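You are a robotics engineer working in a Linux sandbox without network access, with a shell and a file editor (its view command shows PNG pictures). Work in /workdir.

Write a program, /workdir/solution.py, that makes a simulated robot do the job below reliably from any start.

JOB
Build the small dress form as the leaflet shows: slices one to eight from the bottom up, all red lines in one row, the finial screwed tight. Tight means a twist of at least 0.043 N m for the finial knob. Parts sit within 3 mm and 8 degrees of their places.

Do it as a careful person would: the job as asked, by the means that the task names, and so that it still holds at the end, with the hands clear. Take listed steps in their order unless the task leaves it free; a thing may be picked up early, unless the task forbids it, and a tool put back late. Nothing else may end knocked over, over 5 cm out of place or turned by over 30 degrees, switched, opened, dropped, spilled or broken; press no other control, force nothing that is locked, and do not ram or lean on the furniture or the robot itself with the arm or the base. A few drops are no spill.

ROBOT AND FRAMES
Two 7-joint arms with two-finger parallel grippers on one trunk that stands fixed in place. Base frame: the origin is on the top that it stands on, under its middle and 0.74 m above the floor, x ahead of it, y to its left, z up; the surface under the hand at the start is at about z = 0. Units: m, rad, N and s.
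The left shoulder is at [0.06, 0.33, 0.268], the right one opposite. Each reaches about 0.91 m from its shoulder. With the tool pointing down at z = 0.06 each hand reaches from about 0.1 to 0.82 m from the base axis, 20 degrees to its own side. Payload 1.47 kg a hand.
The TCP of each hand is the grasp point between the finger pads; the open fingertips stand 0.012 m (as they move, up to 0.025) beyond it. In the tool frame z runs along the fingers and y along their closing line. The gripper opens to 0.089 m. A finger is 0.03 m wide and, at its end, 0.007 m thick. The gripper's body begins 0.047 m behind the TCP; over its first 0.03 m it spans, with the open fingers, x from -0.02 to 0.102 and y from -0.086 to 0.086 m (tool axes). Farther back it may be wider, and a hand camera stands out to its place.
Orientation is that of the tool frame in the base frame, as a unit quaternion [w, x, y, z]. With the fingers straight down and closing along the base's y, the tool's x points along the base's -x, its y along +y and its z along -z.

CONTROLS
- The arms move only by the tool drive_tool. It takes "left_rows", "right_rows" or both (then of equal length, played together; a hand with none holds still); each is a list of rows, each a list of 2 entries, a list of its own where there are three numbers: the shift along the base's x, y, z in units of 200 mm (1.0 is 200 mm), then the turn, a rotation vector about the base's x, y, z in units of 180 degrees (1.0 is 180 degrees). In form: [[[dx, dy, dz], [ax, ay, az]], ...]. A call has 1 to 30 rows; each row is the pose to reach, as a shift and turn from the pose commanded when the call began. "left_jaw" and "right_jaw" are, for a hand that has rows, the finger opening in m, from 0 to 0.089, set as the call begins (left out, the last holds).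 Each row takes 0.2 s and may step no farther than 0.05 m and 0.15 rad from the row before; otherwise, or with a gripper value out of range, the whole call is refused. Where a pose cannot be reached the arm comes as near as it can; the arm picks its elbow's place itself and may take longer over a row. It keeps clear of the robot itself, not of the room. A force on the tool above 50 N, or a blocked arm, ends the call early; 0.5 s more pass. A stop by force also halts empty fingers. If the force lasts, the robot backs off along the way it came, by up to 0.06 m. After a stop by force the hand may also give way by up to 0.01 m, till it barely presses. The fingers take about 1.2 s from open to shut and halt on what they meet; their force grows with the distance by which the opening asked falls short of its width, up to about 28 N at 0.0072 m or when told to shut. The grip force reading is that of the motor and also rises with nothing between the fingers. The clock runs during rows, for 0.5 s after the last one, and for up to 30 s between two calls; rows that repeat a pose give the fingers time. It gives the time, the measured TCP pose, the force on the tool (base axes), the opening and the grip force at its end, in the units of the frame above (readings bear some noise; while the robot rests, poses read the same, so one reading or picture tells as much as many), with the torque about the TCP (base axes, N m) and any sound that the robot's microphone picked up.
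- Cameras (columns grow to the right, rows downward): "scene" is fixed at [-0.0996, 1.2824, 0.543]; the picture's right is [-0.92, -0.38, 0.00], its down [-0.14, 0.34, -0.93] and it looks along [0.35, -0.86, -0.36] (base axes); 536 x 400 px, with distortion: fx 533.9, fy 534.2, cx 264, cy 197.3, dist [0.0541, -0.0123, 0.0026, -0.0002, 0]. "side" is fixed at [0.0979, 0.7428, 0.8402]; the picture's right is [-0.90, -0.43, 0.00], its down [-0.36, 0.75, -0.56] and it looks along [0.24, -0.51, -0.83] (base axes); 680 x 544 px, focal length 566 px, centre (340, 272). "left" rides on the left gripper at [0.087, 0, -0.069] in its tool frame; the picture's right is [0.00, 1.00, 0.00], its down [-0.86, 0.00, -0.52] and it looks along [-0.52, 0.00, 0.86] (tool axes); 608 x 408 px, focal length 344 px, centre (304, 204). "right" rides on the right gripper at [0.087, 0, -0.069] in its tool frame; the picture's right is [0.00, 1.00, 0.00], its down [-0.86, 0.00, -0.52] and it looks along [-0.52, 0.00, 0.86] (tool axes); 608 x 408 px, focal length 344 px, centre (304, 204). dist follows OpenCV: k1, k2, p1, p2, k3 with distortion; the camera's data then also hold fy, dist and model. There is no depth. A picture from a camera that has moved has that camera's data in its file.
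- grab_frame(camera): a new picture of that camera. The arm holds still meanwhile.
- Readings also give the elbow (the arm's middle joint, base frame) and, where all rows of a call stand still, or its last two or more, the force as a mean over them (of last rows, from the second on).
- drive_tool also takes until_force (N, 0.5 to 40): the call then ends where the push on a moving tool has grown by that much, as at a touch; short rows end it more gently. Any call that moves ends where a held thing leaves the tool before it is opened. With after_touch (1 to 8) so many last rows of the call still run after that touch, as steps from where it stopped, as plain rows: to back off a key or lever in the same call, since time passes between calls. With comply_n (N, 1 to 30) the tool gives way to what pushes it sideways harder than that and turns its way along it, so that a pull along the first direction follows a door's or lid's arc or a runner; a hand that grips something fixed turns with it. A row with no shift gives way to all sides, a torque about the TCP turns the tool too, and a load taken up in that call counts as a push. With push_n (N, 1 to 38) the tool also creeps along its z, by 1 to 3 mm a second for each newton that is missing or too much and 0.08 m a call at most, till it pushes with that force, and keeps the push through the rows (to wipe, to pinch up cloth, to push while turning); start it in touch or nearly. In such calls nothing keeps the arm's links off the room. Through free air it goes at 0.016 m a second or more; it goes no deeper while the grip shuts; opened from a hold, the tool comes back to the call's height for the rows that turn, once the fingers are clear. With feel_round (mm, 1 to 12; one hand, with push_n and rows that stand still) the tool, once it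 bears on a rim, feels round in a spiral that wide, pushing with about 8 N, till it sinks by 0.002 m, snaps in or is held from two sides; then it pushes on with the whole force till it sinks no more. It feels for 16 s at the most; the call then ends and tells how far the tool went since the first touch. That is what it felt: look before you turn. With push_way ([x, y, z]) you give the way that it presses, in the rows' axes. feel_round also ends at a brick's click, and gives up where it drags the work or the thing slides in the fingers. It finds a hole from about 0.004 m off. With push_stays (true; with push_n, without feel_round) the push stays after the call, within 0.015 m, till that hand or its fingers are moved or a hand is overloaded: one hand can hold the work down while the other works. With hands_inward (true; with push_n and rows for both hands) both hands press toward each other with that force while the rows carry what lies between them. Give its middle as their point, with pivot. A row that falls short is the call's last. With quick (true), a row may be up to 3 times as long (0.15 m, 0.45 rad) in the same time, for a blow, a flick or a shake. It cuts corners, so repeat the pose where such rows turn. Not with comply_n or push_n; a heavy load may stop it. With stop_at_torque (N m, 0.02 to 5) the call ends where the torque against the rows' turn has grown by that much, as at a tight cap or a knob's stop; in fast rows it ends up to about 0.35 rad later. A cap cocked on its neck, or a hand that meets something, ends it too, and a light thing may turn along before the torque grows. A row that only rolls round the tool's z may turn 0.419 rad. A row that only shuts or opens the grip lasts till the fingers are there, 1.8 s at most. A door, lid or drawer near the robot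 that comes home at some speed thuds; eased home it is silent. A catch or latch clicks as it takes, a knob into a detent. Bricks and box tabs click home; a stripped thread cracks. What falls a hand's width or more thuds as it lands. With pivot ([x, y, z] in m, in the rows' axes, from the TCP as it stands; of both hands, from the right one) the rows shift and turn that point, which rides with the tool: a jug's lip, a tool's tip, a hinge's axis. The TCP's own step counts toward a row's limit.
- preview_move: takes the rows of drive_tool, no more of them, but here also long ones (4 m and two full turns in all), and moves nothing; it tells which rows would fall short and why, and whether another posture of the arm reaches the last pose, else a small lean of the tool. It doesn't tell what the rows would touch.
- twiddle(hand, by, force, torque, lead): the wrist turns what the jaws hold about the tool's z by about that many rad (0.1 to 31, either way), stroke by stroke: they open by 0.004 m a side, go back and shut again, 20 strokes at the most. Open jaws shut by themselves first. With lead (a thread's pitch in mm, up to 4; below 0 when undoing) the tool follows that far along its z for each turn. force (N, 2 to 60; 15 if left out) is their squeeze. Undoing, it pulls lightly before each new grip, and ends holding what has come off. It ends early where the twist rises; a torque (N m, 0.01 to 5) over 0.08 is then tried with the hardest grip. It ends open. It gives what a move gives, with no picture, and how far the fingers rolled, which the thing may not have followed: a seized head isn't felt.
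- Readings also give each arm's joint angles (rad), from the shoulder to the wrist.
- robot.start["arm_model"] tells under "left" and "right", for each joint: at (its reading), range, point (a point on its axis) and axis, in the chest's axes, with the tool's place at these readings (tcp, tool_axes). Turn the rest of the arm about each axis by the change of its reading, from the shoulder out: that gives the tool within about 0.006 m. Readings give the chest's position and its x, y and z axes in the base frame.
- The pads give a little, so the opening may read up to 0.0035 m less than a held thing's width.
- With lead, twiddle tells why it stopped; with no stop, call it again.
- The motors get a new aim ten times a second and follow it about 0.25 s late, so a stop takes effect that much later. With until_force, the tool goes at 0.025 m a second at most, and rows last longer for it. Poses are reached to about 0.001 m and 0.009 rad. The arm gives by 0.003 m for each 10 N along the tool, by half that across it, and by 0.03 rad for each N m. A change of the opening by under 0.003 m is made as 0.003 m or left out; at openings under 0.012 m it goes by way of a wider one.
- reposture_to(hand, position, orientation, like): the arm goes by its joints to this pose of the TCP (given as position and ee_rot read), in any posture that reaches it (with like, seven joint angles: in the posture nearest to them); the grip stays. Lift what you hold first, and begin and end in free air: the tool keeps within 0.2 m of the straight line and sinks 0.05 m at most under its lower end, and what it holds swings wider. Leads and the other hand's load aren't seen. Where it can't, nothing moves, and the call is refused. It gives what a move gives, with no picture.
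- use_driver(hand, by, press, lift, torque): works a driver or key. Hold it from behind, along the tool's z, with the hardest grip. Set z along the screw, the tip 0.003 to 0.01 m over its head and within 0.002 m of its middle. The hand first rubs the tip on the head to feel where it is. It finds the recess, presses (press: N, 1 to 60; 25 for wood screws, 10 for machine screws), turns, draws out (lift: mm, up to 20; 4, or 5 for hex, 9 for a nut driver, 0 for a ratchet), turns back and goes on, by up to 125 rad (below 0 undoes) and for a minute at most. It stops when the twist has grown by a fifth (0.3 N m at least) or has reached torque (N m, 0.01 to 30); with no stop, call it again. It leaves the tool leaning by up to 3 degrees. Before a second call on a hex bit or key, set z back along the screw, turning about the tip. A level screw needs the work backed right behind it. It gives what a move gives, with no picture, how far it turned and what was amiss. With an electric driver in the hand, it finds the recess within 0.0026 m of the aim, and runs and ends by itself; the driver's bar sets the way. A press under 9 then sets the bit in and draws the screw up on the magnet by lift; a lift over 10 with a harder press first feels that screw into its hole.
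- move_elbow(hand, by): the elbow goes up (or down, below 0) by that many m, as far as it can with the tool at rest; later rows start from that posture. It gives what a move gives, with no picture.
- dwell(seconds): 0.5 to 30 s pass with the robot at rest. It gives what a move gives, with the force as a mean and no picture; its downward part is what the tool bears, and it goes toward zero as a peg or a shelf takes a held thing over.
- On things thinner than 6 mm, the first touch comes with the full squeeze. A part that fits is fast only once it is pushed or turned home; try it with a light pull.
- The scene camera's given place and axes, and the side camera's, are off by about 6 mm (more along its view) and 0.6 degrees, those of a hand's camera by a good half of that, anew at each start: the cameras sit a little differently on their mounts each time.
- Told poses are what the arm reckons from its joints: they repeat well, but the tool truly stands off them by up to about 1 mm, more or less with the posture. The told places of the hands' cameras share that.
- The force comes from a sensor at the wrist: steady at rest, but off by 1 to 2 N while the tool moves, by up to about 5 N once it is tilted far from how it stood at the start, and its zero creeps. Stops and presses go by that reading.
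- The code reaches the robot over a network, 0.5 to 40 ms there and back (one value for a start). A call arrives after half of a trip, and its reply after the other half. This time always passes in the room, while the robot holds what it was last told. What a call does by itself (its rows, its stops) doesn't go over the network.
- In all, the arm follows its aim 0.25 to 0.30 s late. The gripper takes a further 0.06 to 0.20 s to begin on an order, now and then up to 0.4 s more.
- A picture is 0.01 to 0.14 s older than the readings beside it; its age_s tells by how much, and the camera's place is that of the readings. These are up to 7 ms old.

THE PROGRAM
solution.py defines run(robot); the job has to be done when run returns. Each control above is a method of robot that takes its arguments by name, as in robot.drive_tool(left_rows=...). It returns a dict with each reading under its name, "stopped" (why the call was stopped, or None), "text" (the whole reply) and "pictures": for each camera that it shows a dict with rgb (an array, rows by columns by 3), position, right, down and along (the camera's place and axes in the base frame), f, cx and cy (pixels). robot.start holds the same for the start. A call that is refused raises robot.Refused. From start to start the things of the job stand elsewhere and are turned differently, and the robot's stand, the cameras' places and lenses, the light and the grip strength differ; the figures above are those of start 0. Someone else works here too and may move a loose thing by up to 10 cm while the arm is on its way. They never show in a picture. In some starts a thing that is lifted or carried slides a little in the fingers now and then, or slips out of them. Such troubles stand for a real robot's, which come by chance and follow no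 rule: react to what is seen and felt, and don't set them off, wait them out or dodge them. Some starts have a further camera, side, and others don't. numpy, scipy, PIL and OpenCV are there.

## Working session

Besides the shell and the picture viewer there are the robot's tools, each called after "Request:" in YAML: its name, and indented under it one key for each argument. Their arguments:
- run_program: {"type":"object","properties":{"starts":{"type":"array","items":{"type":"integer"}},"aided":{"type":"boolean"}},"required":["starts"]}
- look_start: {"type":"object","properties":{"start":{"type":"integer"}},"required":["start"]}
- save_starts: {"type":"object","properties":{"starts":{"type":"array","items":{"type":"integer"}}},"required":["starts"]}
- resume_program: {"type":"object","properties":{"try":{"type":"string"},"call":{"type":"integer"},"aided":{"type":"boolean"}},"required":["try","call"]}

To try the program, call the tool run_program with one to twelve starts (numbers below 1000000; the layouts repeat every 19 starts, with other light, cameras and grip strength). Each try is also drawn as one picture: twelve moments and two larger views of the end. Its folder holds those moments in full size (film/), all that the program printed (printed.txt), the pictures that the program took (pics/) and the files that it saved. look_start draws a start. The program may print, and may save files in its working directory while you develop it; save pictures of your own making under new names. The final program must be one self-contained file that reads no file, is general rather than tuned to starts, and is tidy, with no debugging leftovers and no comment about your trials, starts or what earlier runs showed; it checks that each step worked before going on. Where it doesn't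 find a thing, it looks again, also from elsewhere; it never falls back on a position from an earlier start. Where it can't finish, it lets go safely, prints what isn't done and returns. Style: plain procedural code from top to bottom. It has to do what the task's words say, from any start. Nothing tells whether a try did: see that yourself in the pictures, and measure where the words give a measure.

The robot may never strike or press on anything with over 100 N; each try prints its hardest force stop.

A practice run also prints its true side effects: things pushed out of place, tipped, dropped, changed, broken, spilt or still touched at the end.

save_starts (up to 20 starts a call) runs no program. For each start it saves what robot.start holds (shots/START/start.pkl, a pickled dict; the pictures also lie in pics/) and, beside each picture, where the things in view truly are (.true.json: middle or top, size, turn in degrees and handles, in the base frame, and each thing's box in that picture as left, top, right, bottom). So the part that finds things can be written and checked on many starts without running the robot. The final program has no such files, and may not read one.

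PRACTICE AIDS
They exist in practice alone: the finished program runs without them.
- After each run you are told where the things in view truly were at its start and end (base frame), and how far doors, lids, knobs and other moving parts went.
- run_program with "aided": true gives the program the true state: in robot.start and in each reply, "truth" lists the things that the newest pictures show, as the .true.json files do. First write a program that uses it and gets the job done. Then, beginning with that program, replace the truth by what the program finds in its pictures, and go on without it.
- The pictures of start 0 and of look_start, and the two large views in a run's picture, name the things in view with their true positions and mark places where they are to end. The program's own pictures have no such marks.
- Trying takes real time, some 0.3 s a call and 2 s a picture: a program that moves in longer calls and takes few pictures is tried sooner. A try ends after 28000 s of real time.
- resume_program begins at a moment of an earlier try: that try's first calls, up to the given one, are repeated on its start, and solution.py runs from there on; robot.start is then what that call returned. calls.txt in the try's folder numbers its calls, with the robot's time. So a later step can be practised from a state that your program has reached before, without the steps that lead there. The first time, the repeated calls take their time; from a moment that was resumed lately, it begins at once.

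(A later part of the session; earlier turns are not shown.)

```bash
cd /workdir && cat src/h_survey.py src/i_setup.py src/j_grasp.py
```

```text
# ---------------------------------------------------------------- looking round

def fixed_balls(job):
    """What stands on the table and may hide a part: the arms' columns, the camera stand and the form."""
    columns = [arm["balls"][arm["link"] == 0] for arm in job["arm"].values()]
    return np.vstack([*columns, pedestal_balls()[:20], form_balls(job)])


def on_open_table(job, places):
    """Which places lie on the table, clear of the robot, the leaflet and the form."""
    aside, ahead = places[:, 1] - job["room"]["middle"], job["room"]["leaflet"] - places[:, 0]
    free = ball_gaps(places[:, None], 0.012, fixed_balls(job)) > 0
    return free & (places[:, 0] > -0.05) & (ahead > np.where(np.abs(aside) < 0.25, -0.01, -0.15)) & (aside > -0.68)


def table_spots(job, x, y, reach_x, reach_y):
    """A grid of places round (x, y) at which a part might stand."""
    spots = np.mgrid[x - reach_x:x + reach_x:0.025, y - reach_y:y + reach_y:0.025, 0.02:0.021].reshape(3, -1).T
    return spots[on_open_table(job, spots)]


def spots_shown(job, hand, tool, spots, distance):
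    """Which spots the hand's camera would show well from this pose."""
    view = {**job["lens"][hand], "tool": tool, "mount": job["mount"][hand], "jaw": jaw_of(job, hand), "covers": []}
    eye, balls = camera_of(view)[:3, 3], fixed_balls(job)
    rays = spots - eye
    length = np.linalg.norm(rays, axis=1)
    shown = in_sight(view, project(view, spots), 0.035 * view["f"] / distance)
    shown &= (length < 1.25 * distance) & (rays[:, 2] < -0.72 * length)
    along = np.clip(unit(rays) @ (balls[:, :3] - eye).T, 0, length[:, None] - 0.02)
    passing = np.sqrt(np.abs(((balls[:, :3] - eye) ** 2).sum(1) - along * (2 * unit(rays) @ (balls[:, :3] - eye).T - along)))
    return shown & np.all(passing > balls[:, 3] + 0.01, axis=1)


def views_over(job, hand, spots, distance):
    """Moves the hand from one vantage to the next till its camera has shown the spots, and yields each view."""
    rng, tools = job["chance"], []
    for spot in spots[rng.integers(0, len(spots), 120)] if len(spots) else ():
        inward = job["arm"][hand]["point"][0] - spot
        tool = pointing_down(*spot, np.arctan2(inward[1], inward[0]) + rng.uniform(-1.9, 1.9), rng.uniform(-0.3, 0.3))
        camera = tool @ job["mount"][hand]
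        tools.append(shift(*(spot - apply(camera, [0, -0.12 * distance, distance]))) @ tool)
    if not tools:
        return
    Q, gaps = postures(job, hand, np.array(tools)[:, None])
    tools, Q = np.array(tools)[gaps > 0.015], Q[gaps > 0.015]
    shown = np.array([spots_shown(job, hand, tool, spots, distance) for tool in tools]).reshape(len(tools), len(spots))
    while shown.sum(1).max(initial=0) > min(2, len(spots) // 4):
        best = np.argmax(shown.sum(1) / (4 + np.abs(Q - joints(job, hand)).max(1)))
        if travel(job, hand, tools[best], Q[best]):
            yield look(job, hand)
            shown[:, shown[best]] = False
        shown[best] = False


def hands_near(job, y):
    return HANDS if y > job["room"]["middle"] else HANDS[::-1]


def views_round(job, T, height=0.0, distance=0.27):
    """Yields views of the table at some height: round the pose T if there is one, then all over."""
    middle = job["room"]["middle"]
    areas = [] if T is None else [(hand, T[0, 3], T[1, 3], 0.125, 0.125) for hand in hands_near(job, T[1, 3])]
    for reach_x, reach_y in ((0.26, 0.22), (0.36, 0.34)):
        areas += [(hand, 0.26, middle + side * reach_y, reach_x, reach_y) for hand, side in (("right", -1), ("left", 1))]
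    for hand, *area in areas:
        park(job, other_hand(hand))
        yield from views_over(job, hand, table_spots(job, *area) + height * UP, distance)


def loose_parts(job):
    return ORDER[ORDER.index(job["top"]) + 1:]


def whereabouts(job):
    """The likeliest pose of each loose part that has been seen, and the view of it. No two share a place."""
    found = {}
    for _, name, T, view in sorted(job["sightings"], key=lambda sighting: -sighting[0]):
        if name not in found and all(np.linalg.norm((T - other)[:2, 3]) > 0.018 for other, _ in found.values()):
            found[name] = T, view
    return found


def forget(job, name):
    job["sightings"] = [sighting for sighting in job["sightings"] if sighting[1] != name]


def look_for(job, names, T=None):
    """Looks round till these parts have been seen. True if they have."""
    views = views_round(job, T)
    while not set(names) <= set(whereabouts(job)):
        view = next(views, None)
        if view is None:
            return False
        job["sightings"] += recognise(view, loose_parts(job), 0.003, lambda places: on_open_table(job, places))
    return True


def find_form(job):
    """Looks for the foot, or for the highest slice on it. True if found."""
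    name = "foot" if SEATS[job["top"]] < SEATS["slice 1"] else min(job["top"], "slice 8", key=ORDER.index)
    start = shift(0.3, job["room"]["middle"] - 0.1, 0) if job["form"] is None else job["form"]
    for view in views_round(job, start, SEATS[name], 0.36):
        found = recognise(view, [name], SEATS[name], lambda places: on_open_table({**job, "form": None}, places))
        if found:
            T = max(found, key=lambda sighting: sighting[0])[2]
            job["form"] = upright(T[0, 3], T[1, 3], 0, yaw_of(T))
            return True
    return False


# ---------------------------------------------------------------- getting ready

def new_job(robot):
    """All that is known about the robot and the work. The room is taken as tight till it has been seen."""
    job = {"robot": robot, "now": dict(robot.start), "chance": np.random.default_rng(0),
           "arm": {hand: build_arm(robot.start, hand) for hand in HANDS}, "room": {"leaflet": 0.42, "middle": 0.15},
           "form": None, "top": "foot", "sightings": [], "failed grips": []}
    pictures = robot.start["pictures"]
    job["told mount"] = {hand: inverse(tool_pose(job, hand)) @ told_camera(pictures[hand]) for hand in HANDS}
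    job["mount"] = dict(job["told mount"])
    job["lens"] = {hand: make_view(pictures[hand], None, None, 0) for hand in HANDS}
    return job


def leaflet_edge(job, views):
    """How far ahead the leaflet begins: where, behind the foot, the yellow of the wood gives way to paper."""
    room = job["room"]
    points = np.moveaxis(np.mgrid[room["leaflet"] - 0.05:0.62:0.005, -0.08:0.081:0.01, :1], 0, -1)[:, :, 0]
    points[..., 1] += room["middle"]
    yellow = []
    for view in views:
        places = project(view, points)
        seen = in_sight(view, places.reshape(-1, 2)).reshape(places.shape[:2])
        yellow.append(np.ma.array(np.log(pixels(view["rgb"], places) + 8) @ [1, 0, -1], mask=~seen))
    profile = np.ma.median(np.ma.hstack(yellow), axis=1).filled(0.0)
    drop = np.convolve(profile, [-0.25] * 4 + [0.25] * 4, "valid")
    return points[4 + drop.argmax(), 0, 0] - 0.012 if drop.max() > 0.15 else room["leaflet"]


def calibrate(job, hand):
    """Views the foot from all round to learn how the hand's camera truly sits. False if the foot didn't stay."""
    x, y, _ = job["form"][:3, 3]
    vantages = [(0.9, 0.08), (1.7, 0.2), (2.5, 0.07), (3.0, 0.1), (-2.5, 0.2), (-1.7, 0.08), (-0.9, 0.16), (0, 0.1)]
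    tools = np.array([pointing_down(x, y, 0.01, yaw, lean) @ shift(0, 0, -back)
                      for yaw, back in vantages for lean in (0, 0.35, -0.3)])
    Q, gaps = postures(job, hand, tools[:, None], "table")
    chosen = np.argmax(gaps.reshape(-1, 3) > 0.012, axis=1) + 3 * np.arange(len(vantages))
    views = []
    for k in chosen[np.argsort(-Q[chosen, 6] * np.sign(joints(job, hand)[6]))]:
        if gaps[k] > 0.012 and travel(job, hand, tools[k], Q[k]):
            views.append(look(job, hand))
            if edge_score(views[-1], "foot", measure(views[-1:], "foot", job["form"], 0.025, 0.02)) < 0.35:
                return False
    if len(views) < 4:
        return False
    T, mount = refine(views, "foot", job["form"], [0.01, 0.01, 0.0005, 0.002, 0.002, 0.1],
                      (25, 10, 9, 9, 7, 6, 5, 4, 3, 2, 2), [0.005] * 3 + [0.01] * 3)
    views = [{**view, "mount": mount} for view in views]
    if min(edge_score(view, "foot", T) for view in views) < 0.45:
        return False
    job["mount"][hand], job["form"] = mount, upright(T[0, 3], T[1, 3], 0, yaw_of(T))
    job["room"]["leaflet"] = leaflet_edge(job, views)
    return True


def get_ready(job):
    """Finds the foot, calibrates both hand cameras on it and surveys the parts. True if building can begin."""
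    for hand in HANDS:
        set_jaw(job, hand, 0.02)
    if not find_form(job):
        return False
    x, y, _ = job["form"][:3, 3]
    job["room"] = {"leaflet": max(job["room"]["leaflet"] - 0.01, x + 0.12), "middle": y}
    for hand in HANDS:
        for attempt in range(5):
            park(job, other_hand(hand))
            if calibrate(job, hand):
                break
            if attempt == 4 or not find_form(job):
                return False
    look_for(job, loose_parts(job))
    return True


# ---------------------------------------------------------------- taking a part

LEANS = (0.3, -0.3, 0.45, -0.45, 0.6)


def grips(name, leans):
    """Ways to hold a part, each (the tool's pose in the part's frame, the width held, a drawback).

    Keyed parts are held by their pegs, round ones by the body.
    """
    model = MODELS[name]
    over = model["rise"] + 0.001
    if not model["period"]:
        holds = [(0, 0.0055, yaw, off, 2 * model["radius"], 0.3 * abs(off))
                 for yaw in np.arange(12) * np.pi / 6 for off in ((0, 0.007, -0.007) if leans == (0,) else (0,))]
    elif name in ("stem", "slice 8"):
        holds = [(0, over, yaw, 0, 0.0102 if name == "stem" else 0.008, 0) for yaw in np.arange(4) * np.pi / 2]
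    else:
        holds = [(-0.00065, over, yaw, 0, 0.0316, 0) for yaw in (np.pi / 2, -np.pi / 2)]
        holds += [(-0.012, over, yaw + side, 0, 0.009, 0.011) for yaw in (-0.5, 0, 0.5) for side in (0, np.pi)]
    return [(pointing_down(x, 0, z + 0.005 * abs(np.sin(lean)), yaw, lean)
             @ shift(off + 0.01 * np.sign(lean), 0, -fingertip(width)), width, drawback + 0.01 * abs(lean))
            for x, z, yaw, off, width, drawback in holds for lean in leans]


def seat_of(job, name):
    return job["form"] @ shift(0, 0, SEATS[name])


def seat_turns(name):
    """The turns about the form's axis with which a part may be brought to its seat."""
    return [turn(0, 0, yaw) for yaw in np.arange(0, 6.2, MODELS[name]["period"] or np.pi / 6)]


def seat_stroke(name, seat, held):
    """The tool's poses for setting a part on: beside and above the seat, on it, and any rolls needed there."""
    tool = seat @ inverse(held)
    aside = apply(held, MODELS[name]["body"])[:, 0].max() + 0.012
    rolled = [seat @ turn(0, 0, -roll) @ inverse(held) for roll in (0.8, 1.6) if name == "neck block"]
    return [shift(0, 0, 0.05) @ tool @ shift(-max(aside, 0.03), 0, 0), tool, *rolled]


def crowding(view, name, T, tools, width):
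    """For each tool pose, how much stands where the fingers would come down beside a round part."""
    x, y = np.meshgrid(np.arange(-0.018, 0.0181, 0.002), width / 2 + np.arange(0.001, 0.017, 0.002))
    prints = np.vstack([np.column_stack([x.ravel(), side * y.ravel(), np.full(x.size, 0.022)]) for side in (1, -1)])
    slope = roughness(covered_by(view, name, T), np.array([apply(tool, prints) for tool in tools]))
    return np.maximum(np.nan_to_num(slope, nan=0.03) - 0.025, 0).mean(1)


def choose_grip(job, hand, name, leans, to_seat):
    """The hand's best grip on a part as (tool in the part's frame, width, posture above it), or None."""
    T, view = whereabouts(job)[name]
    options, widths, drawbacks = (np.array(column) for column in zip(*grips(name, leans)))
    tools = T @ options
    Q, gaps = postures(job, hand, np.stack([tools @ shift(0, 0, -0.07), tools], 1), "table")
    if to_seat and MODELS[name]["period"]:
        strokes = [seat_stroke(name, seat_of(job, name) @ spin, inverse(G)) for G in options for spin in seat_turns(name)]
        gaps = np.minimum(gaps, postures(job, hand, strokes, "form")[1].reshape(len(options), -1).max(1))
    elif to_seat:
        strokes = [seat_stroke(name, seat_of(job, name) @ spin, inverse(options[0])) for spin in seat_turns(name)]
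        gaps = np.minimum(gaps, postures(job, hand, strokes, "form")[1].max())
    if not MODELS[name]["period"]:
        drawbacks = drawbacks + 1.5 * crowding(view, name, T, tools, widths[0])
    for failed in job["failed grips"]:
        drawbacks = drawbacks + 0.03 * (np.abs(tools - failed).max((1, 2)) < 0.1)
    best = np.argmax(np.minimum(gaps, 0.015) - drawbacks - 0.0005 * np.abs(Q[:, 6]) - (gaps <= 0))
    return (options[best], widths[best], Q[best]) if gaps[best] > 0 else None


def back_off(job, hand, distance=0.06):
    return glide(job, hand, tool_pose(job, hand) @ shift(0, 0, -distance), 0.015)


def holding(job, hand, width):
    return abs(jaw_of(job, hand) - width) < 0.003


def let_go(job, hand):
    set_jaw(job, hand, jaw_of(job, hand) + 0.012)
    back_off(job, hand)


def pick(job, hand, name, G, width, posture):
    """Measures a part from close by and takes it. Gives its pose in the tool's frame, or None."""
    T = whereabouts(job)[name][0]
    set_jaw(job, hand, width + 0.012)
    if not travel(job, hand, T @ G @ shift(0, 0, -0.07), posture):
        job["failed grips"].append(T @ G)
        return None
    forget(job, name)
    views = [look(job, hand)]
    T = measure(views, name, T, 0.012)
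    if not likeness(views[0], name, T):
        back_off(job, hand, 0.03)
        return None
    glide(job, hand, T @ G @ shift(0, 0, -0.03), 0.012, until_force=6)
    views.append(look(job, hand))
    T = measure(views, name, T, 0.003)
    if edge_score(views[1], name, T) < 0.35:
        back_off(job, hand)
        return None
    T = upright(T[0, 3], T[1, 3], TRAY * (T[2, 3] > TRAY / 2), yaw_of(T))
    glide(job, hand, T @ G, 0.005, until_force=6)
    if np.linalg.norm((T @ G - tool_pose(job, hand))[:3, 3]) < 0.0025:
        set_jaw(job, hand, 0)
        held = inverse(tool_pose(job, hand)) @ T
        if holding(job, hand, width):
            back_off(job, hand)
            return held if holding(job, hand, width) else None
        set_jaw(job, hand, width + 0.012)
    job["failed grips"].append(T @ G)
    back_off(job, hand)
    return None


def lower(job, hand, goal, force):
    """Sinks slowly to just under goal, or till the tool meets something. Gives the height left above goal."""
    rows = rows_to(job, hand, shift(0, 0, -0.003) @ goal, 0.001)
    across, spin = rows[-1]
    rows = [([*across[:2] * min(1, (k + 1) / 3), move[2]], spin * min(1, (k + 1) / 3)) for k, (move, _) in enumerate(rows)]
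    drive(job, hand, rows, until_force=force)
    return (tool_pose(job, hand) - goal)[2, 3]


def free_spots(job, hand, name):
    """A few bare places, well within the hand's reach, that have room for the part; the roomiest first."""
    room, step = job["room"], 0.0025
    grid = np.stack(np.mgrid[0.05:0.6:step, room["middle"] - 0.55:room["middle"] + 0.45:step, 0.004:0.005], 3)[:, :, 0]
    spots = grid.reshape(-1, 3)
    away = cdist(spots[:, :2], [job["arm"][hand]["point"][0, :2], job["arm"][other_hand(hand)]["point"][0, :2],
                                (0.05, 0), job["form"][:2, 3]])
    aside = spots[:, 1] - room["middle"]
    handy = np.all(away > [0.22, 0.22, 0.16, 0.15], axis=1) & (away[:, 0] < 0.55) & (aside < 0.37) \
        & ((spots[:, 0] < room["leaflet"] - 0.05) | (np.abs(aside) > 0.33)) & (spots[:, 0] < room["leaflet"] + 0.08)
    for view in views_over(job, hand, spots[handy][::97], 0.33):
        bare = (roughness(view, grid) < 0.04).astype(np.uint8)
        space = cv2.distanceTransform(bare, cv2.DIST_L2, 5).ravel() * step
        space *= handy & (np.linalg.norm(spots - camera_of(view)[:3, 3], axis=1) < 0.4)
        fit = np.argsort(-space)[:np.sum(space > max(MODELS[name]["radius"] + 0.007, 0.035))]
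        if len(fit):
            return list(spots[fit[::len(fit) // 5 + 1]] * [1, 1, 0])
    return []


def put_down(job, hand, name, held, width, places):
    """Stands the held part on the table at the first of these places that the hand can serve. Gives its pose."""
    for place in places:
        poses = level_poses([place], np.arange(12) * np.pi / 6)
        tools = poses @ inverse(held)
        Q, gaps = postures(job, hand, np.stack([shift(0, 0, 0.06) @ tools, tools, tools @ shift(0, 0, -0.06)], 1), "table")
        best = np.argmax(np.minimum(gaps, 0.03) - 0.001 * np.abs(Q - joints(job, hand)).max(1))
        if gaps[best] > 0.005 and travel(job, hand, shift(0, 0, 0.06) @ tools[best], Q[best]):
            glide(job, hand, shift(0, 0, 0.016) @ tools[best], 0.012, until_force=6)
            lower(job, hand, tools[best], 4)
            let_go(job, hand)
            return poses[best]
        if not holding(job, hand, width):
            break
    return None
```

```bash
cd /workdir && cat src/k_build.py src/l_screw.py src/m_run.py src/z_dbg.py ex11.py ex12.py mk.py yaws.py show.py
```

```text
# ---------------------------------------------------------------- setting a part on the form

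def aim_on_top(job, view, name):
    """The pose at which the part is to go on, measured from the form's top; None if the top isn't there.

    Within the joint's play it lies toward the form's axis and red line, so that small errors don't add up.
    """
    top = job["top"]
    T = measure([view], top, seat_of(job, top), 0.01)
    if edge_score(view, top, T) < 0.36:
        return None
    off = (seat_of(job, top) - T)[:2, 3]
    if np.linalg.norm(off) > 0.004:
        job["form"], off = shift(*-off, 0) @ job["form"], 0 * off
    askew = wrap(yaw_of(T) - yaw_of(job["form"]), MODELS[top]["period"] or 1e-9)
    yaw = yaw_of(job["form"]) + askew - np.clip(askew, -0.03, 0.03)
    return upright(*T[:2, 3] + off * min(1, 0.0006 / (np.linalg.norm(off) + 1e-9)), SEATS[name], yaw)


def press_home(job, hand, name, seat, held):
    """Lowers the held part onto the pegs, feeling for them if it has to. True if it went home."""
    goal = seat @ inverse(held)
    if name == "finial":
        return lower(job, hand, goal, 5) < 0.0063
    if name == "neck block":
        for roll in np.arange(0.0, 1.55, 0.175):
            goal = seat @ turn(0, 0, -roll) @ inverse(held)
            if roll:
                glide(job, hand, shift(0, 0, 0.003) @ tool_pose(job, hand))
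                glide(job, hand, shift(0, 0, 0.0105) @ goal, 0.001)
            if lower(job, hand, goal, 5) < 0.002:
                return True
        return False
    if lower(job, hand, goal, 7) > 0.0025 and jaw_of(job, hand) > 0.004:
        drive(job, hand, [(np.zeros(3), np.zeros(3))] * 3, push_n=8, feel_round=3)
    return (tool_pose(job, hand) - goal)[2, 3] < 0.0025


def set_on(job, hand, name, held, width):
    """Brings the held part to the form and seats it. True if it went home; the hand then still holds it."""
    for _ in range(4):
        spins = seat_turns(name)
        strokes = [seat_stroke(name, seat_of(job, name) @ spin, held) for spin in spins]
        Q, gaps = postures(job, hand, strokes, "form")
        best = np.argmax(np.minimum(gaps, 0.02) - 0.001 * np.abs(Q - joints(job, hand)).max(1))
        if gaps[best] < -0.003 or not travel(job, hand, strokes[best][0], Q[best]) or not holding(job, hand, width):
            return False
        view = look(job, hand)
        T, _ = refine([view], name, view["tool"] @ held, [0.004, 0.004, 0.002, 0.03, 0.03, 0.1 if MODELS[name]["period"] else 1e-5],
                      (12, 6, 5, 4, 3, 2, 2))
        if edge_score(view, name, T) < 0.4:
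            return False
        held = inverse(view["tool"]) @ T
        seat = aim_on_top(job, covered_by(view, name, T), name)
        if seat is None:
            back_off(job, hand, 0.08)
            if not find_form(job):
                return False
            park(job, other_hand(hand))
            continue
        seat = seat @ spins[best]
        for height, stride in ((0.024, 0.015), (0.013, 0.006)):
            if holding(job, hand, width):
                glide(job, hand, shift(0, 0, height) @ seat @ inverse(held), stride)
        if holding(job, hand, width) and press_home(job, hand, name, seat, held):
            return holding(job, hand, width)
        back_off(job, hand, 0.04)
        if not holding(job, hand, width):
            return False
    return False


def is_seated(job, view, name):
    """Whether the view shows the part on its seat."""
    seat = seat_of(job, name)
    T = measure([view], name, seat, 0.006)
    x, y, z = (T - seat)[:3, 3]
    askew = wrap(yaw_of(T) - yaw_of(seat), MODELS[name]["period"] or 1e-9)
    return edge_score(view, name, T) > 0.36 and np.hypot(x, y) < 0.005 and abs(askew) < 0.14 \
        and z < (0.007 if name == "finial" else 0.0035)


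def plan_grip(job, name):
    """The hand and grip for a part, and whether that grip also serves to set it on the form."""
    hands = hands_near(job, whereabouts(job)[name][0][1, 3])
    for leans, to_seat in (((0,), True), ((0,), False), (LEANS, False)):
        for hand in hands:
            park(job, other_hand(hand))
            grip = choose_grip(job, hand, name, leans, to_seat)
            if grip is not None:
                return hand, grip, to_seat
    return None, None, False


def add_part(job, name):
    """Finds a part and sets it on the form, by way of a free spot if it lies awkwardly. True if it is on."""
    last = None
    for _ in range(10):
        if not look_for(job, [name], last):
            return False
        last = whereabouts(job)[name][0]
        hand, grip, to_seat = plan_grip(job, name)
        if hand is None:
            forget(job, name)
            continue
        places = [last[:3, 3] * [1, 1, 0]]
        if not to_seat:
            places = free_spots(job, hand, name) + places
        held = pick(job, hand, name, *grip)
        if held is None:
            continue
        if to_seat and set_on(job, hand, name, held, grip[1]):
            let_go(job, hand)
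            if is_seated(job, look(job, hand), name):
                return True
        elif holding(job, hand, grip[1]):
            T = put_down(job, hand, name, held, grip[1], places)
            if T is not None:
                job["sightings"].append((2.0, name, shift(0, 0, TRAY / 2) @ T, look(job, hand)))
        if name not in whereabouts(job):
            last = tool_pose(job, hand)
            set_jaw(job, hand, 0.02)
    return False


# ---------------------------------------------------------------- screwing the finial tight

def side_grips():
    """Level grips on the chest, each (the tool's pose in the form's frame, the width held, a drawback)."""
    holds = [(-0.0048, 0.166, yaw, 0, 0.0547, 0) for yaw in (0, np.pi)]
    holds += [(0, 0.15, yaw, rise, 0.073, 0.005) for yaw in (np.pi / 2, -np.pi / 2) for rise in (0, 0.2)]
    return [(pointing_down(0, y, z, yaw + skew, rise - np.pi / 2) @ shift(0, 0, -0.006), width, drawback + 0.06 * abs(skew))
            for y, z, yaw, rise, width, drawback in holds for skew in (0, 0.2, -0.2)]


def plan_steadying(job, hand):
    """The hand's best grip on the form's chest as (merit, tool in the form's frame, width, posture before it)."""
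    options = [option for option in side_grips() for _ in range(24)]
    tools = job["form"] @ np.array([option[0] for option in options])
    strokes = np.stack([tools @ shift(0, 0, -0.085), tools], 1)
    Q = elbow_up(job["arm"][hand], strokes[:, 0], job["chance"].uniform(-1.5, 1.5, len(tools)))
    Q, gaps = stroke_postures(job, hand, strokes, Q + job["chance"].normal(size=Q.shape) * [0, 0.3, 0, 0.3, 1.5, 0.6, 2], "form")
    merit = np.minimum(gaps, 0.025) - [option[2] for option in options] - 0.001 * np.abs(Q - joints(job, hand)).sum(1)
    best = np.argmax(merit - (gaps < 0.003))
    return (merit[best] if gaps[best] >= 0.003 else -1.0, *options[best][:2], Q[best])


def measure_torso(job, hand):
    """The pose of the pile of slices as a level hand sees it, or None if it isn't there."""
    view = look(job, hand)
    T, _ = refine([view], "torso", job["form"], [0.004, 0.004, 0.0005, 0.001, 0.001, 0.02], (20, 8, 6, 5, 4, 3, 2, 2))
    return T if edge_score(view, "torso", T) > 0.3 else None


def steady(job, hand, G, width, posture):
    """Takes the form by its chest. True if the hand holds it."""
    set_jaw(job, hand, OPEN)
    if not travel(job, hand, job["form"] @ G @ shift(0, 0, -0.085), posture):
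        return False
    T = measure_torso(job, hand)
    if T is None:
        return False
    if glide(job, hand, shift(*(T - job["form"])[:2, 3], 0) @ job["form"] @ G, 0.008, until_force=5):
        set_jaw(job, hand, 0)
        if holding(job, hand, width):
            return True
    release_form(job, hand)
    return False


def release_form(job, hand):
    set_jaw(job, hand, OPEN)
    back_off(job, hand, 0.085)


def screw_down(job, hand):
    """Turns the finial till the twist has risen to what is asked. True if it has and the finial is down."""
    width = 2 * MODELS["finial"]["radius"]
    G = pointing_down(0, 0, 0.007 + fingertip(width), 0)
    tools = [seat_of(job, "finial") @ spin @ G for spin in seat_turns("finial")]
    strokes = [[shift(0, 0, 0.06) @ tool, *(tool @ turn(0, 0, roll) for roll in (0, 1.05, 2.1, 3.15))] for tool in tools]
    Q, gaps = postures(job, hand, strokes, "form")
    best = np.argmax(np.minimum(gaps, 0.02) - 0.002 * np.abs(np.abs(Q[:, 6]) - np.pi / 2))
    set_jaw(job, hand, width + 0.012)
    if gaps[best] < 0 or not travel(job, hand, strokes[best][0], Q[best]):
        return False
    view = look(job, hand)
    T = measure([view], "finial", shift(0, 0, 0.003) @ seat_of(job, "finial"), 0.008)
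    if edge_score(view, "finial", T) < 0.4:
        return False
    tight = False
    if glide(job, hand, shift(*(T - seat_of(job, "finial"))[:3, 3]) @ tools[best], 0.008, until_force=5):
        for _ in range(5):
            reply = call(job, "twiddle", hand=hand, by=25, force=15, torque=TWIST, lead=1.0)
            tight = "rose to the torque" in reply["text"]
            if tight or reply["stopped"]:
                break
    if tight:    # the screwing has dragged the neck block to one end of its play: bring it back to the middle
        set_jaw(job, hand, 0)
        glide(job, hand, tool_pose(job, hand) @ turn(0, 0, -0.1))
    set_jaw(job, hand, width + 0.012)
    back_off(job, hand)
    view = look(job, hand)
    T = measure([view], "finial", seat_of(job, "finial"), 0.008)
    return tight and edge_score(view, "finial", T) > 0.4 and T[2, 3] < SEATS["finial"] + 0.002


def tighten(job):
    """One hand steadies the form while the other screws the finial down. True if it is tight."""
    for attempt in range(4):
        if attempt and not find_form(job):
            return False
        for hand in HANDS:
            park(job, hand)
        plans = {hand: plan_steadying(job, hand) for hand in HANDS}
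        holder = max(HANDS, key=lambda hand: plans[hand][0] + 0.01 * attempt * job["chance"].random())
        if plans[holder][0] > -1 and steady(job, holder, *plans[holder][1:]):
            tight = screw_down(job, other_hand(holder))
            park(job, other_hand(holder))
            release_form(job, holder)
            if tight:
                return measure_torso(job, holder) is not None
    return False


# ---------------------------------------------------------------- the job

def build(job):
    """Does the job's steps in their order. Gives what isn't done, or None."""
    if not get_ready(job):
        return "the foot wasn't found or didn't stay in place, so nothing is built"
    for name in loose_parts(job):
        if not add_part(job, name):
            return "these parts are not on the form: " + ", ".join(loose_parts(job))
        job["top"] = name
        print(name, "is on")
    return None if tighten(job) else "the finial isn't known to be tight"


def run(robot):
    job = new_job(robot)
    undone = build(job)
    for hand in HANDS:
        park(job, hand)
    print("Not done: " + undone if undone else "The dress form is built and its finial is tight.")

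import pickle, time
LOG=[]
STD=('time','left_','right_','chest','left joints','right joints')
LONG=dict(zip(ORDER,['dress form foot','turned stem','oval plate','thigh slice','hip slice','high hip slice','waist slice','midriff slice','bust slice','chest slice','shoulder slice','neck block','finial knob']))
np.set_printoptions(suppress=True,linewidth=200)
def call(job, control, **arguments):
    try:
        reply = getattr(job["robot"], control)(**arguments)
    except job["robot"].Refused as e:
        print('   ! refused',control,str(e)[:300]); raise
    job["now"].update(reply)
    job['n']=job.get('n',0)+1
    ex=[l for l in reply['text'].split('\n') if not l.startswith(STD) and l!='taken']
    if (ex or reply['stopped']) and not (control=='preview_move' and 'short' not in reply['text']): print('   !',job['n'],'t%.0f'%job['now']['time'],control,'|'.join(ex)[:360].replace('; the commanded pose now lies on the row\'s line, as far along as the tool got',''))
    if control=='grab_frame':
        c=arguments['camera']; p=reply['pictures'][c]
        if c in HANDS: job.setdefault('lag',[]).append(dif(tool_pose(job,c),told_camera(p)@inverse(job['told mount'][c])))
        LOG.append({'n':job['n'],'tag':job.get('tag',''),'cam':c,'pic':p,'mount':job['mount'].get(c),'told':job['told mount'].get(c),'read':{k:v for k,v in job['now'].items() if k not in('pictures','arm_model','text')}})
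    return reply
def status(job,h,tag=''):
    r=job['now']; T=tool_pose(job,h)
    print(tag,h,'#%d t%.1f'%(job.get('n',0),r['time']),(T[:3,3]*1000).round(1),'yaw %.1f'%np.degrees(yaw_of(T)),'F',r[h+'_wrist_force'],'M',r[h+'_moment'],'w',r[h+'_grip_width'],r[h+'_gripper_force'])
def savelog():
    for l in LOG:
        if not isinstance(l['pic']['rgb'],bytes): l['pic']={**l['pic'],'rgb':cv2.imencode('.png',l['pic']['rgb'])[1].tobytes()}
    pickle.dump(LOG,open('log.pkl','wb'))
def dif(A,B):
    E=inverse(A)@B; return np.r_[E[:3,3]*1000,np.degrees(rotvec(E))].round(1)
def true_pose(t,name):
    b=MODELS[name]['body']; return upright(t['centre'][0],t['centre'][1],t['foot_top_z'][0],np.radians(t['yaw']))@shift(0,-(b[:,1].max()+b[:,1].min())/2,0)
def truth_now(job,name):
    for t in job['now'].get('truth',[]):
        if t['name']==LONG[name]: return true_pose(t,name)
def note(*fits):
    LOG[-1].setdefault('fits',[]).extend(fits)
def aided_job(robot):
    T={t['name']:t for t in robot.start['truth']}; fc=T['dress form foot']['centre']
    job={'robot':robot,'arm':{h:build_arm(robot.start,h) for h in HANDS},'now':dict(robot.start),'form':true_pose(T['dress form foot'],'foot'),'top':'foot',
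         'parts':{n:true_pose(T[LONG[n]],n) for n in ORDER[1:] if LONG[n] in T},'trays':[upright(*t['centre'][:2],0,np.radians(t['yaw'])) for n,t in T.items() if 'tray' in n],
         'room':{'leaflet':T['dress form leaflet']['centre'][0]-0.105,'middle':fc[1]}}
    job['told mount']={h:inverse(tool_pose(job,h))@told_camera(robot.start['pictures'][h]) for h in HANDS}; job['mount']=dict(job['told mount'])
    return job

def stack(job,tag):
    o=[]; F=None
    for n in ORDER:
        T=job.get('truths',{}).get(n)
        if n=='foot': F=T
        if T is not None and F is not None: d=dif(F@shift(0,0,SEATS[n]),T); o.append('%s(%.1f,%.1f,%.0f,%.0f)'%(n[:2]+n[-1],d[0],d[1],d[2],d[5]))
    print(tag,' '.join(o))
def short(x):
    if isinstance(x,np.ndarray) and x.shape==(4,4): return '[%.3f %.3f %.3f y%.0f t%.0f]'%(*x[:3,3],np.degrees(yaw_of(x)),np.degrees(min(tilt_of(x),np.pi-tilt_of(x))))
    if isinstance(x,(tuple,list)): return '('+','.join(short(y) for y in x if not isinstance(y,dict))+')' if len(x)<5 else '..'
    if isinstance(x,np.ndarray): return '.'
    if isinstance(x,(float,np.floating)): return '%.4f'%x
    return str(x)
FULL=[]
def traced(fname,quiet=lambda r:False):
    f=globals()[fname]
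    def g(job,*a,**k):
        old=job.get('tag',''); job['tag']=fname+' '+' '.join(x for x in a if isinstance(x,str))
        r=f(job,*a,**k); job['tag']=old
        line='#%d t%.0f %s %s -> %s'%(job.get('n',0),job['now']['time'],fname,' '.join(x for x in a if isinstance(x,str)),short(r))
        FULL.append(line)
        if not quiet(r): say(line)
        return r
    globals()[fname]=g
import builtins
def say(*a): builtins.print(*a)
def print(*a): FULL.append(' '.join(str(x) for x in a))
for n in 'put_down'.split(): traced(n)
for n in 'find_form calibrate tighten steady screw_down'.split(): traced(n,lambda r:bool(r))
for n in 'get_ready look_for set_on is_seated press_home add_part travel park'.split(): traced(n,lambda r:bool(r))
for n in 'pick aim_on_top measure_torso'.split(): traced(n,lambda r:r is not None)
traced('plan_grip',lambda r:r[2]); traced('lower',lambda r:True); traced('plan_steadying',lambda r:True)
_measure=measure
def measure(views,name,T,reach,tilt=0.002):
    R=_measure(views,name,T,reach,tilt)
    if reach!=0.004 and LOG:
        note((name,R)); tr=truth_now(JOB,name)
        print('   measure',name,dif(T,R),'edge %.2f'%edge_score(views[-1],name,R),'truth',dif(tr,R) if tr is not None else '')
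    return R
_new_job=new_job
def new_job(robot):
    global JOB
    JOB=_new_job(robot); return JOB
_add_part=add_part
def add_part(job,name):
    pickle.dump({k:v for k,v in job.items() if k in('arm','room','form','top','told mount','mount','n')}|{'sightings':[(a,b,c) for a,b,c,d in job['sightings']]},open('st_%s.pkl'%name.replace(' ',''),'wb'))
    return _add_part(job,name)
_run=run
def run(robot):
    try: _run(robot); say(FULL[-1],'t%.0f'%JOB['now']['time'],'calls',JOB['n'],'cpu %.0f'%time.process_time(),'lower',sum('lower' in l for l in FULL),'left tool',sum('left the tool' in l for l in FULL))
    finally: savelog(); open('full.txt','w').write('\n'.join(FULL))

def stack(job,tag):
    call(job,'grab_frame',camera='scene'); o=[]
    for n in ORDER:
        T=truth_now(job,n)
        if T is not None: d=dif(job['form']@shift(0,0,SEATS[n]),T); o.append('%s(%.0f,%.0f,%.0f)'%(n[:2]+n[-1],d[0],d[1],d[5]))
    print(tag,' '.join(o[3:]))
def mz(job):
    call(job,'dwell',seconds=0.5); return 'Mz %.3f %.3f w %.4f %.4f'%(job['now']['left_moment'][2],job['now']['right_moment'][2],jaw_of(job,'left'),jaw_of(job,'right'))
def run(robot):
    job={**STATE,'robot':robot,'now':dict(robot.start)}
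    stack(job,'before'); status(job,'right'); status(job,'left')
    set_jaw(job,'right',0); status(job,'right'); stack(job,'full')
    for k in range(3):
        r=call(job,'twiddle',hand='left',by=25,force=15,torque=0.06,lead=1.0); print(mz(job)); stack(job,'tw')
        if 'twist' in r['text']: break
    set_jaw(job,'left',0); print(mz(job))
    for k in range(10):
        drive(job,'left',[(np.zeros(3),np.array([0,0,-0.025]))]); print(k,'%.1f'%np.degrees(yaw_of(tool_pose(job,'left'))),mz(job))
        if k%2: stack(job,'  ')
        if abs(job['now']['left_moment'][2])>0.3: break
import sys,glob,base64,zlib
s=''.join(open(f).read() for f in sorted(glob.glob('/workdir/src/[a-y]_*.py')))
if len(sys.argv)>1:
    s+=open('/workdir/src/z_dbg.py').read()
    if len(sys.argv)>2: s+='\nimport base64,zlib\nSTATE=pickle.loads(zlib.decompress(base64.b64decode(%r)))\n'%base64.b64encode(zlib.compress(open(sys.argv[2],'rb').read()))
    s+=open(sys.argv[1]).read()
open('/workdir/solution.py','w').write(s)
compile(s,'solution.py','exec')
from t3 import *
L=load(sys.argv[1]); n0=int(sys.argv[2]); T={}
for l in L:
    tr={SHORT[t['name']]:true_pose(t,SHORT[t['name']]) for t in l['read'].get('truth',[]) if t['name'] in SHORT}; T.update(tr)
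    if l['n']>=n0: print(l['n'],l['tag'][:14],' '.join('%s(%.0f,%.0f,%.0f)'%(n[:2]+n[-1],*dif(T['foot']@shift(0,0,SEATS[n]),tr[n])[[0,1,5]]) for n in ORDER if n in tr and np.linalg.norm((tr[n]-T['foot'])[:2,3])<0.02),'foot',T['foot'][:2,3].round(3).tolist(),round(np.degrees(yaw_of(T['foot']))))
from dev import *
run=sys.argv[1]; L=load(run); V=views_of(L)
sel=[int(a) for a in sys.argv[2:]]
if len(sel)==2 and sel[0]<sel[1]: V=[v for v in V if sel[0]<=v['l']['n']<=sel[1]]
elif sel: V=[v for v in V if v['l']['n'] in sel]
ims=[]
for v in V:
    im=cv2.resize(v['rgb'].astype(np.uint8),None,fx=1,fy=1)
    for j,(n,T) in enumerate(v['l'].get('fits',[])):
        line=outline(v,MODELS[n],T,5)
        for p in line['places']: cv2.circle(im,tuple((p*16).astype(int)),12,[(0,255,0),(255,0,255),(0,0,255)][j%3],-1,cv2.LINE_AA,4)
    im=im[::-1,::-1].copy(); cv2.putText(im,f"{v['l']['n']} {v['hand']} {v['tag']}",(5,18),0,0.6,(0,0,255),2); ims.append(im)
mos(ims,3,'v/a.png')
```

```bash
cd /workdir && ls runs | tail -20 && cat runs/017_start22/full.txt | grep -v "travel\|park" | cut -c1-200 | sed -n 1,130p
```

```text
011_start12
011_start8
012_start8
013_start26
013_start28
014_start19
014_start20
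014_start21
014_start22
014_start24
014_start25
015_start19
015_start8
016_start19
017_start22
017_start24
017_start25
017_start26
017_start28
017_start33
#7 t10 find_form  -> True
   measure foot [-3.  -0.6 -6.  -0.3 -0.1  4.1] edge 0.76 truth [-1.1 -5.3 -6.  -0.3 -0.1 -0.1]
   measure foot [19.1 21.6  0.4  0.2  0.1  9. ] edge 0.21 truth [-65.5  26.4   0.4   0.2   0.1   4.8]
#12 t17 calibrate left -> False
#19 t24 find_form  -> True
   measure foot [-2.  -9.3 -5.8 -0.4 -0.1  0.2] edge 0.76 truth [-1.  -4.9 -5.8 -0.4 -0.1  0.4]
   measure foot [ 2.9 -8.1 -5.6 -0.2 -0.4  0.3] edge 0.75 truth [ 3.8 -3.7 -5.6 -0.2 -0.4  0.5]
   measure foot [ 6.  -3.8 -6.4  0.  -0.3  0.2] edge 0.80 truth [ 7.   0.7 -6.4  0.  -0.3  0.4]
   measure foot [ 4.6 -1.4 -3.8  0.1 -0.4 -0.3] edge 0.69 truth [ 5.6  3.  -3.8  0.1 -0.4 -0.1]
   measure foot [ 1.6  1.8 -5.8  0.5  0.   0. ] edge 0.77 truth [ 2.5  6.2 -5.8  0.5  0.   0.3]
   measure foot [-3.4  2.4 -6.7  0.5  0.2  0.3] edge 0.82 truth [-2.4  6.8 -6.7  0.5  0.2  0.5]
   measure foot [-4.9  2.1 -0.7  1.6  0.8  0. ] edge 0.57 truth [-4.   6.5 -0.7  1.6  0.9  0.2]
   measure foot [-6.4 -6.2 -6.3 -0.1  0.2  0.2] edge 0.81 truth [-5.4 -1.8 -6.3 -0.1  0.2  0.4]
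#36 t41 calibrate left -> True
   measure foot [ 1.  -2.1 -1.4 -0.  -0.1 -0.1] edge 0.79 truth [ 1.3 -1.3 -1.4 -0.  -0.1  0.4]
   measure foot [ 2.1 -0.9 -1.1  0.1  0.  -0.2] edge 0.78 truth [ 2.4 -0.1 -1.1  0.1  0.   0.3]
   measure foot [ 2.3  0.3 -1.1  0.2 -0.  -0.4] edge 0.78 truth [ 2.6  1.1 -1.1  0.2  0.   0.1]
   measure foot [ 1.7  2.3 -2.1  0.3  0.  -0.2] edge 0.80 truth [ 1.9  3.1 -2.1  0.3  0.   0.3]
   measure foot [-0.5  2.4 -0.9  0.3 -0.  -0.2] edge 0.79 truth [-0.2  3.1 -0.9  0.3 -0.   0.3]
   measure foot [-1.9  1.8 -1.6  0.  -0.2 -0. ] edge 0.80 truth [-1.6  2.5 -1.6  0.  -0.2  0.5]
   measure foot [-2.4 -0.2 -1.1  0.   0.  -0.2] edge 0.77 truth [-2.1  0.5 -1.1  0.   0.   0.3]
   measure foot [-1.  -1.9 -0.6 -0.  -0.1 -0.1] edge 0.74 truth [-0.7 -1.2 -0.6 -0.  -0.1  0.4]
#54 t62 calibrate right -> True
#84 t102 look_for  -> True
#84 t102 get_ready  -> True
#84 t102 look_for  -> True
#85 t104 plan_grip stem -> (right,([0.002 -0.000 0.058 y180 t26],0.0102,.),False)
   measure stem [-1.1 -0.7 -0.3  0.   0.   4.3] edge 0.56 truth [-0.9 -0.3 -0.6  0.   0.  91.4]
   measure stem [ 0.3 -0.2  0.4  0.   0.  -2.6] edge 0.55 truth [-0.6 -0.  -0.2  0.   0.  88.8]
#95 t118 pick right stem -> [0.024 -0.000 0.053 y180 t26]
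   ! 98 t127 drive_tool stopped in row 19 (right hand): the force on the tool changed by as much as was asked
#98 t127 lower right -> -0.0003
#100 t130 put_down right stem -> [0.390 -0.383 0.000 y30 t0]
#101 t130 look_for  -> True
#101 t130 plan_grip stem -> (right,([0.000 -0.000 0.054 y180 t0],0.0102,.),True)
   measure stem [ 1.5 -0.5 -2.9 -0.   0.   2.2] edge 0.64 truth [-0.2  0.7  0.1 -0.   0.  92.2]
   measure stem [-0.4 -0.  -0.3 -0.  -0.  -1.4] edge 0.61 truth [-0.2  0.4 -0.3 -0.  -0.  90.8]
#109 t139 pick right stem -> [0.001 -0.001 0.054 y-180 t0]
   measure foot [ 0.2 -0.   0.   0.  -0.  -0.1] edge 0.82 truth [ 0.5  0.9  0.   0.  -0.   0.2]
#111 t141 aim_on_top stem -> [0.333 0.177 0.018 y15 t0]
   ! 114 t148 drive_tool stopped in row 17 (right hand): the force on the tool changed by as much as was asked
#114 t148 lower right -> 0.0005
#114 t148 press_home right stem -> True
#114 t148 set_on right stem -> True
   measure stem [-0.2  0.5  0.3  0.   0.   0.8] edge 0.64 truth [0.1 1.4 0.3 0.  0.  0.1]
#117 t150 is_seated stem -> True
#117 t150 add_part stem -> True
stem is on
#117 t150 look_for  -> True
#118 t153 plan_grip plate -> (left,([-0.001 -0.002 0.041 y-90 t17],0.0316,.),False)
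   measure plate [-1.2  0.4  0.8 -0.   0.   0.3] edge 0.68 truth [-0.3  0.6 -0.3 -0.   0.   0.4]
   measure plate [-0.1 -0.   0.3 -0.   0.  -0.1] edge 0.70 truth [-0.4  0.6 -0.  -0.   0.   0.3]
#128 t167 pick left plate -> [0.014 0.001 0.039 y-90 t17]
   ! 131 t176 drive_tool stopped in row 14 (left hand): the force on the tool changed by as much as was asked
#131 t176 lower left -> 0.0060
#133 t178 put_down left plate -> [0.328 -0.013 0.000 y-90 t0]
#134 t178 look_for  -> True
#135 t181 plan_grip plate -> (right,([-0.001 0.000 0.038 y-90 t0],0.0316,.),True)
   measure plate [-1.1  0.9  3.2 -0.   0.  -0.2] edge 0.70 truth [-0.4  0.4  0.2 -0.   0.  -0.2]
   measure plate [ 0.1 -0.   0.1  0.   0.   0. ] edge 0.67 truth [-0.3  0.4  0.2 -0.   0.  -0.2]
#143 t191 pick right plate -> [-0.000 0.001 0.037 y-90 t0]
   measure stem [-0.2  0.4  0.4  0.  -0.   1.4] edge 0.59 truth [ 0.1  1.3  0.4  0.  -0.   0.8]
#145 t194 aim_on_top plate -> [0.333 0.177 0.046 y15 t0]
   ! 148 t200 drive_tool stopped in row 16 (right hand): the force on the tool changed by as much as was asked
#148 t200 lower right -> 0.0005
#148 t200 press_home right plate -> True
#148 t200 set_on right plate -> True
   measure plate [-0.5  1.   0.1  0.  -0.   0. ] edge 0.69 truth [ 0.2  0.8  0.1  0.  -0.   0.4]
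#151 t203 is_seated plate -> True
#151 t203 add_part plate -> True
plate is on
#151 t203 look_for  -> True
#151 t203 plan_grip slice 1 -> (right,([-0.001 -0.000 0.044 y90 t0],0.0316,.),True)
   measure slice 1 [-0.5 -0.1 -0.   0.  -0.   0.2] edge 0.71 truth [ 1.  -0.6 -0.7  0.  -0.   0.3]
   measure slice 1 [-0.2 -0.1  0.1 -0.  -0.  -0. ] edge 0.65 truth [ 0.8 -0.6 -0.6 -0.  -0.   0.2]
#159 t213 pick right slice 1 -> [-0.000 -0.001 0.044 y90 t1]
   measure plate [-0.2  0.   0.4 -0.  -0.   0.1] edge 0.70 truth [ 0.5 -0.2  0.4 -0.  -0.   0.5]
#162 t217 aim_on_top slice 1 -> [0.333 0.177 0.058 y15 t0]
#165 t224 lower right -> -0.0005
#165 t224 press_home right slice 1 -> True
#165 t224 set_on right slice 1 -> True
   measure slice 1 [-0.2  0.4 -0.4 -0.  -0.  -0.1] edge 0.61 truth [ 0.5  1.  -0.4 -0.  -0.   0.2]
#168 t227 is_seated slice 1 -> True
#168 t227 add_part slice 1 -> True
slice 1 is on
#168 t227 look_for  -> True
#169 t230 plan_grip slice 2 -> (left,([-0.001 0.000 0.044 y-90 t0],0.0316,.),True)
   measure slice 2 [ 0.1 -0.8  0.5  0.   0.  -0.1] edge 0.66 truth [-0.2 -0.1 -0.5  0.   0.   0.2]
   measure slice 2 [ 0.1  0.   0.1  0.   0.  -0.1] edge 0.62 truth [-0.1 -0.  -0.4  0.1  0.   0.1]
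#177 t239 pick left slice 2 -> [0.000 0.001 0.044 y-90 t0]
   measure slice 1 [-0.2  0.5 -0.7  0.  -0.  -0.1] edge 0.65 truth [ 0.6  1.2 -0.7  0.  -0.   0.2]
#180 t244 aim_on_top slice 2 -> [0.333 0.177 0.076 y15 t0]
#183 t250 lower left -> -0.0004
#183 t250 press_home left slice 2 -> True
#183 t250 set_on left slice 2 -> True
   measure slice 2 [-0.1  0.3 -1.   0.  -0.  -0.2] edge 0.55 truth [ 0.3 -0.1 -1.   0.  -0.   0.2]
#186 t253 is_seated slice 2 -> True
#186 t253 add_part slice 2 -> True
slice 2 is on
#186 t253 look_for  -> True
#187 t257 plan_grip slice 3 -> (right,([-0.001 0.000 0.044 y-90 t0],0.0316,.),True)
   measure slice 3 [-0.6 -0.5  1.7  0.   0.   0.5] edge 0.66 truth [-1.  -0.  -0.4  0.  -0.   0.3]
   measure slice 3 [ 0.1  0.1  0.2  0.1  0.  -0.1] edge 0.64 truth [-0.9  0.1 -0.2  0.1  0.   0.2]
#195 t266 pick right slice 3 -> [-0.000 0.001 0.043 y-90 t0]
   measure slice 2 [-0.   0.7 -1.1  0.   0.  -0.3] edge 0.64 truth [ 0.5  0.3 -1.1  0.   0.   0.1]
#197 t269 aim_on_top slice 3 -> [0.333 0.177 0.094 y15 t0]
   ! 200 t274 drive_tool stopped in row 13 (right hand): the force on the tool changed by as much as was asked
#200 t274 lower right -> 0.0072
   ! 201 t279 drive_tool the right tool went since the first touch: [-0.0027, 0.0003, -0.0072]|stopped in row 3 (right hand): it sank and bears again, or is held from two sides; the commanded pose is 
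#201 t279 press_home right slice 3 -> True
#201 t279 set_on right slice 3 -> True
   measure slice 3 [-1.4  0.9 -1.5 -0.   0.  -6.5] edge 0.51 truth [ 0.3  0.8 -1.5 -0.   0.  -0.2]
#204 t282 is_seated slice 3 -> True
#204 t282 add_part slice 3 -> True
slice 3 is on
#204 t282 look_for  -> True
#205 t284 plan_grip slice 4 -> (left,([-0.001 0.000 0.044 y-90 t0],0.0316,.),True)
   measure slice 4 [-0.4 -0.1  0.6  0.   0.   0.2] edge 0.69 truth [-0.4  0.9 -0.4  0.   0.   0.1]
   measure slice 4 [ 0.1  0.   0.1  0.   0.  -0. ] edge 0.62 truth [-0.3  0.9 -0.3  0.   0.   0.1]
#213 t293 pick left slice 4 -> [-0.000 0.001 0.043 y-90 t0]
   measure slice 3 [-1.5  0.9 -1.  -0.   0.  -6.3] edge 0.55 truth [ 0.2  0.8 -1.  -0.   0.   0. ]
#216 t297 aim_on_top slice 4 -> [0.332 0.177 0.112 y11 t0]
   ! 219 t302 drive_tool stopped in row 10 (left hand): the force on the tool changed by as much as was asked
#219 t302 lower left -> 0.0072
   ! 220 t307 drive_tool the left tool went since the first touch: [0.0013, 0.0012, -0.0072]|stopped in row 3 (left hand): it sank and bears again, or is held from two sides; the commanded pose is now
#220 t307 press_home left slice 4 -> True
#220 t307 set_on left slice 4 -> True
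   measure slice 4 [ 0.4  0.4 -1.1  0.  -0.  -9.9] edge 0.52 truth [ 0.3 -0.1 -1.1  0.  -0.   0.4]
#223 t309 is_seated slice 4 -> False
#367 t501 look_for  -> False
```

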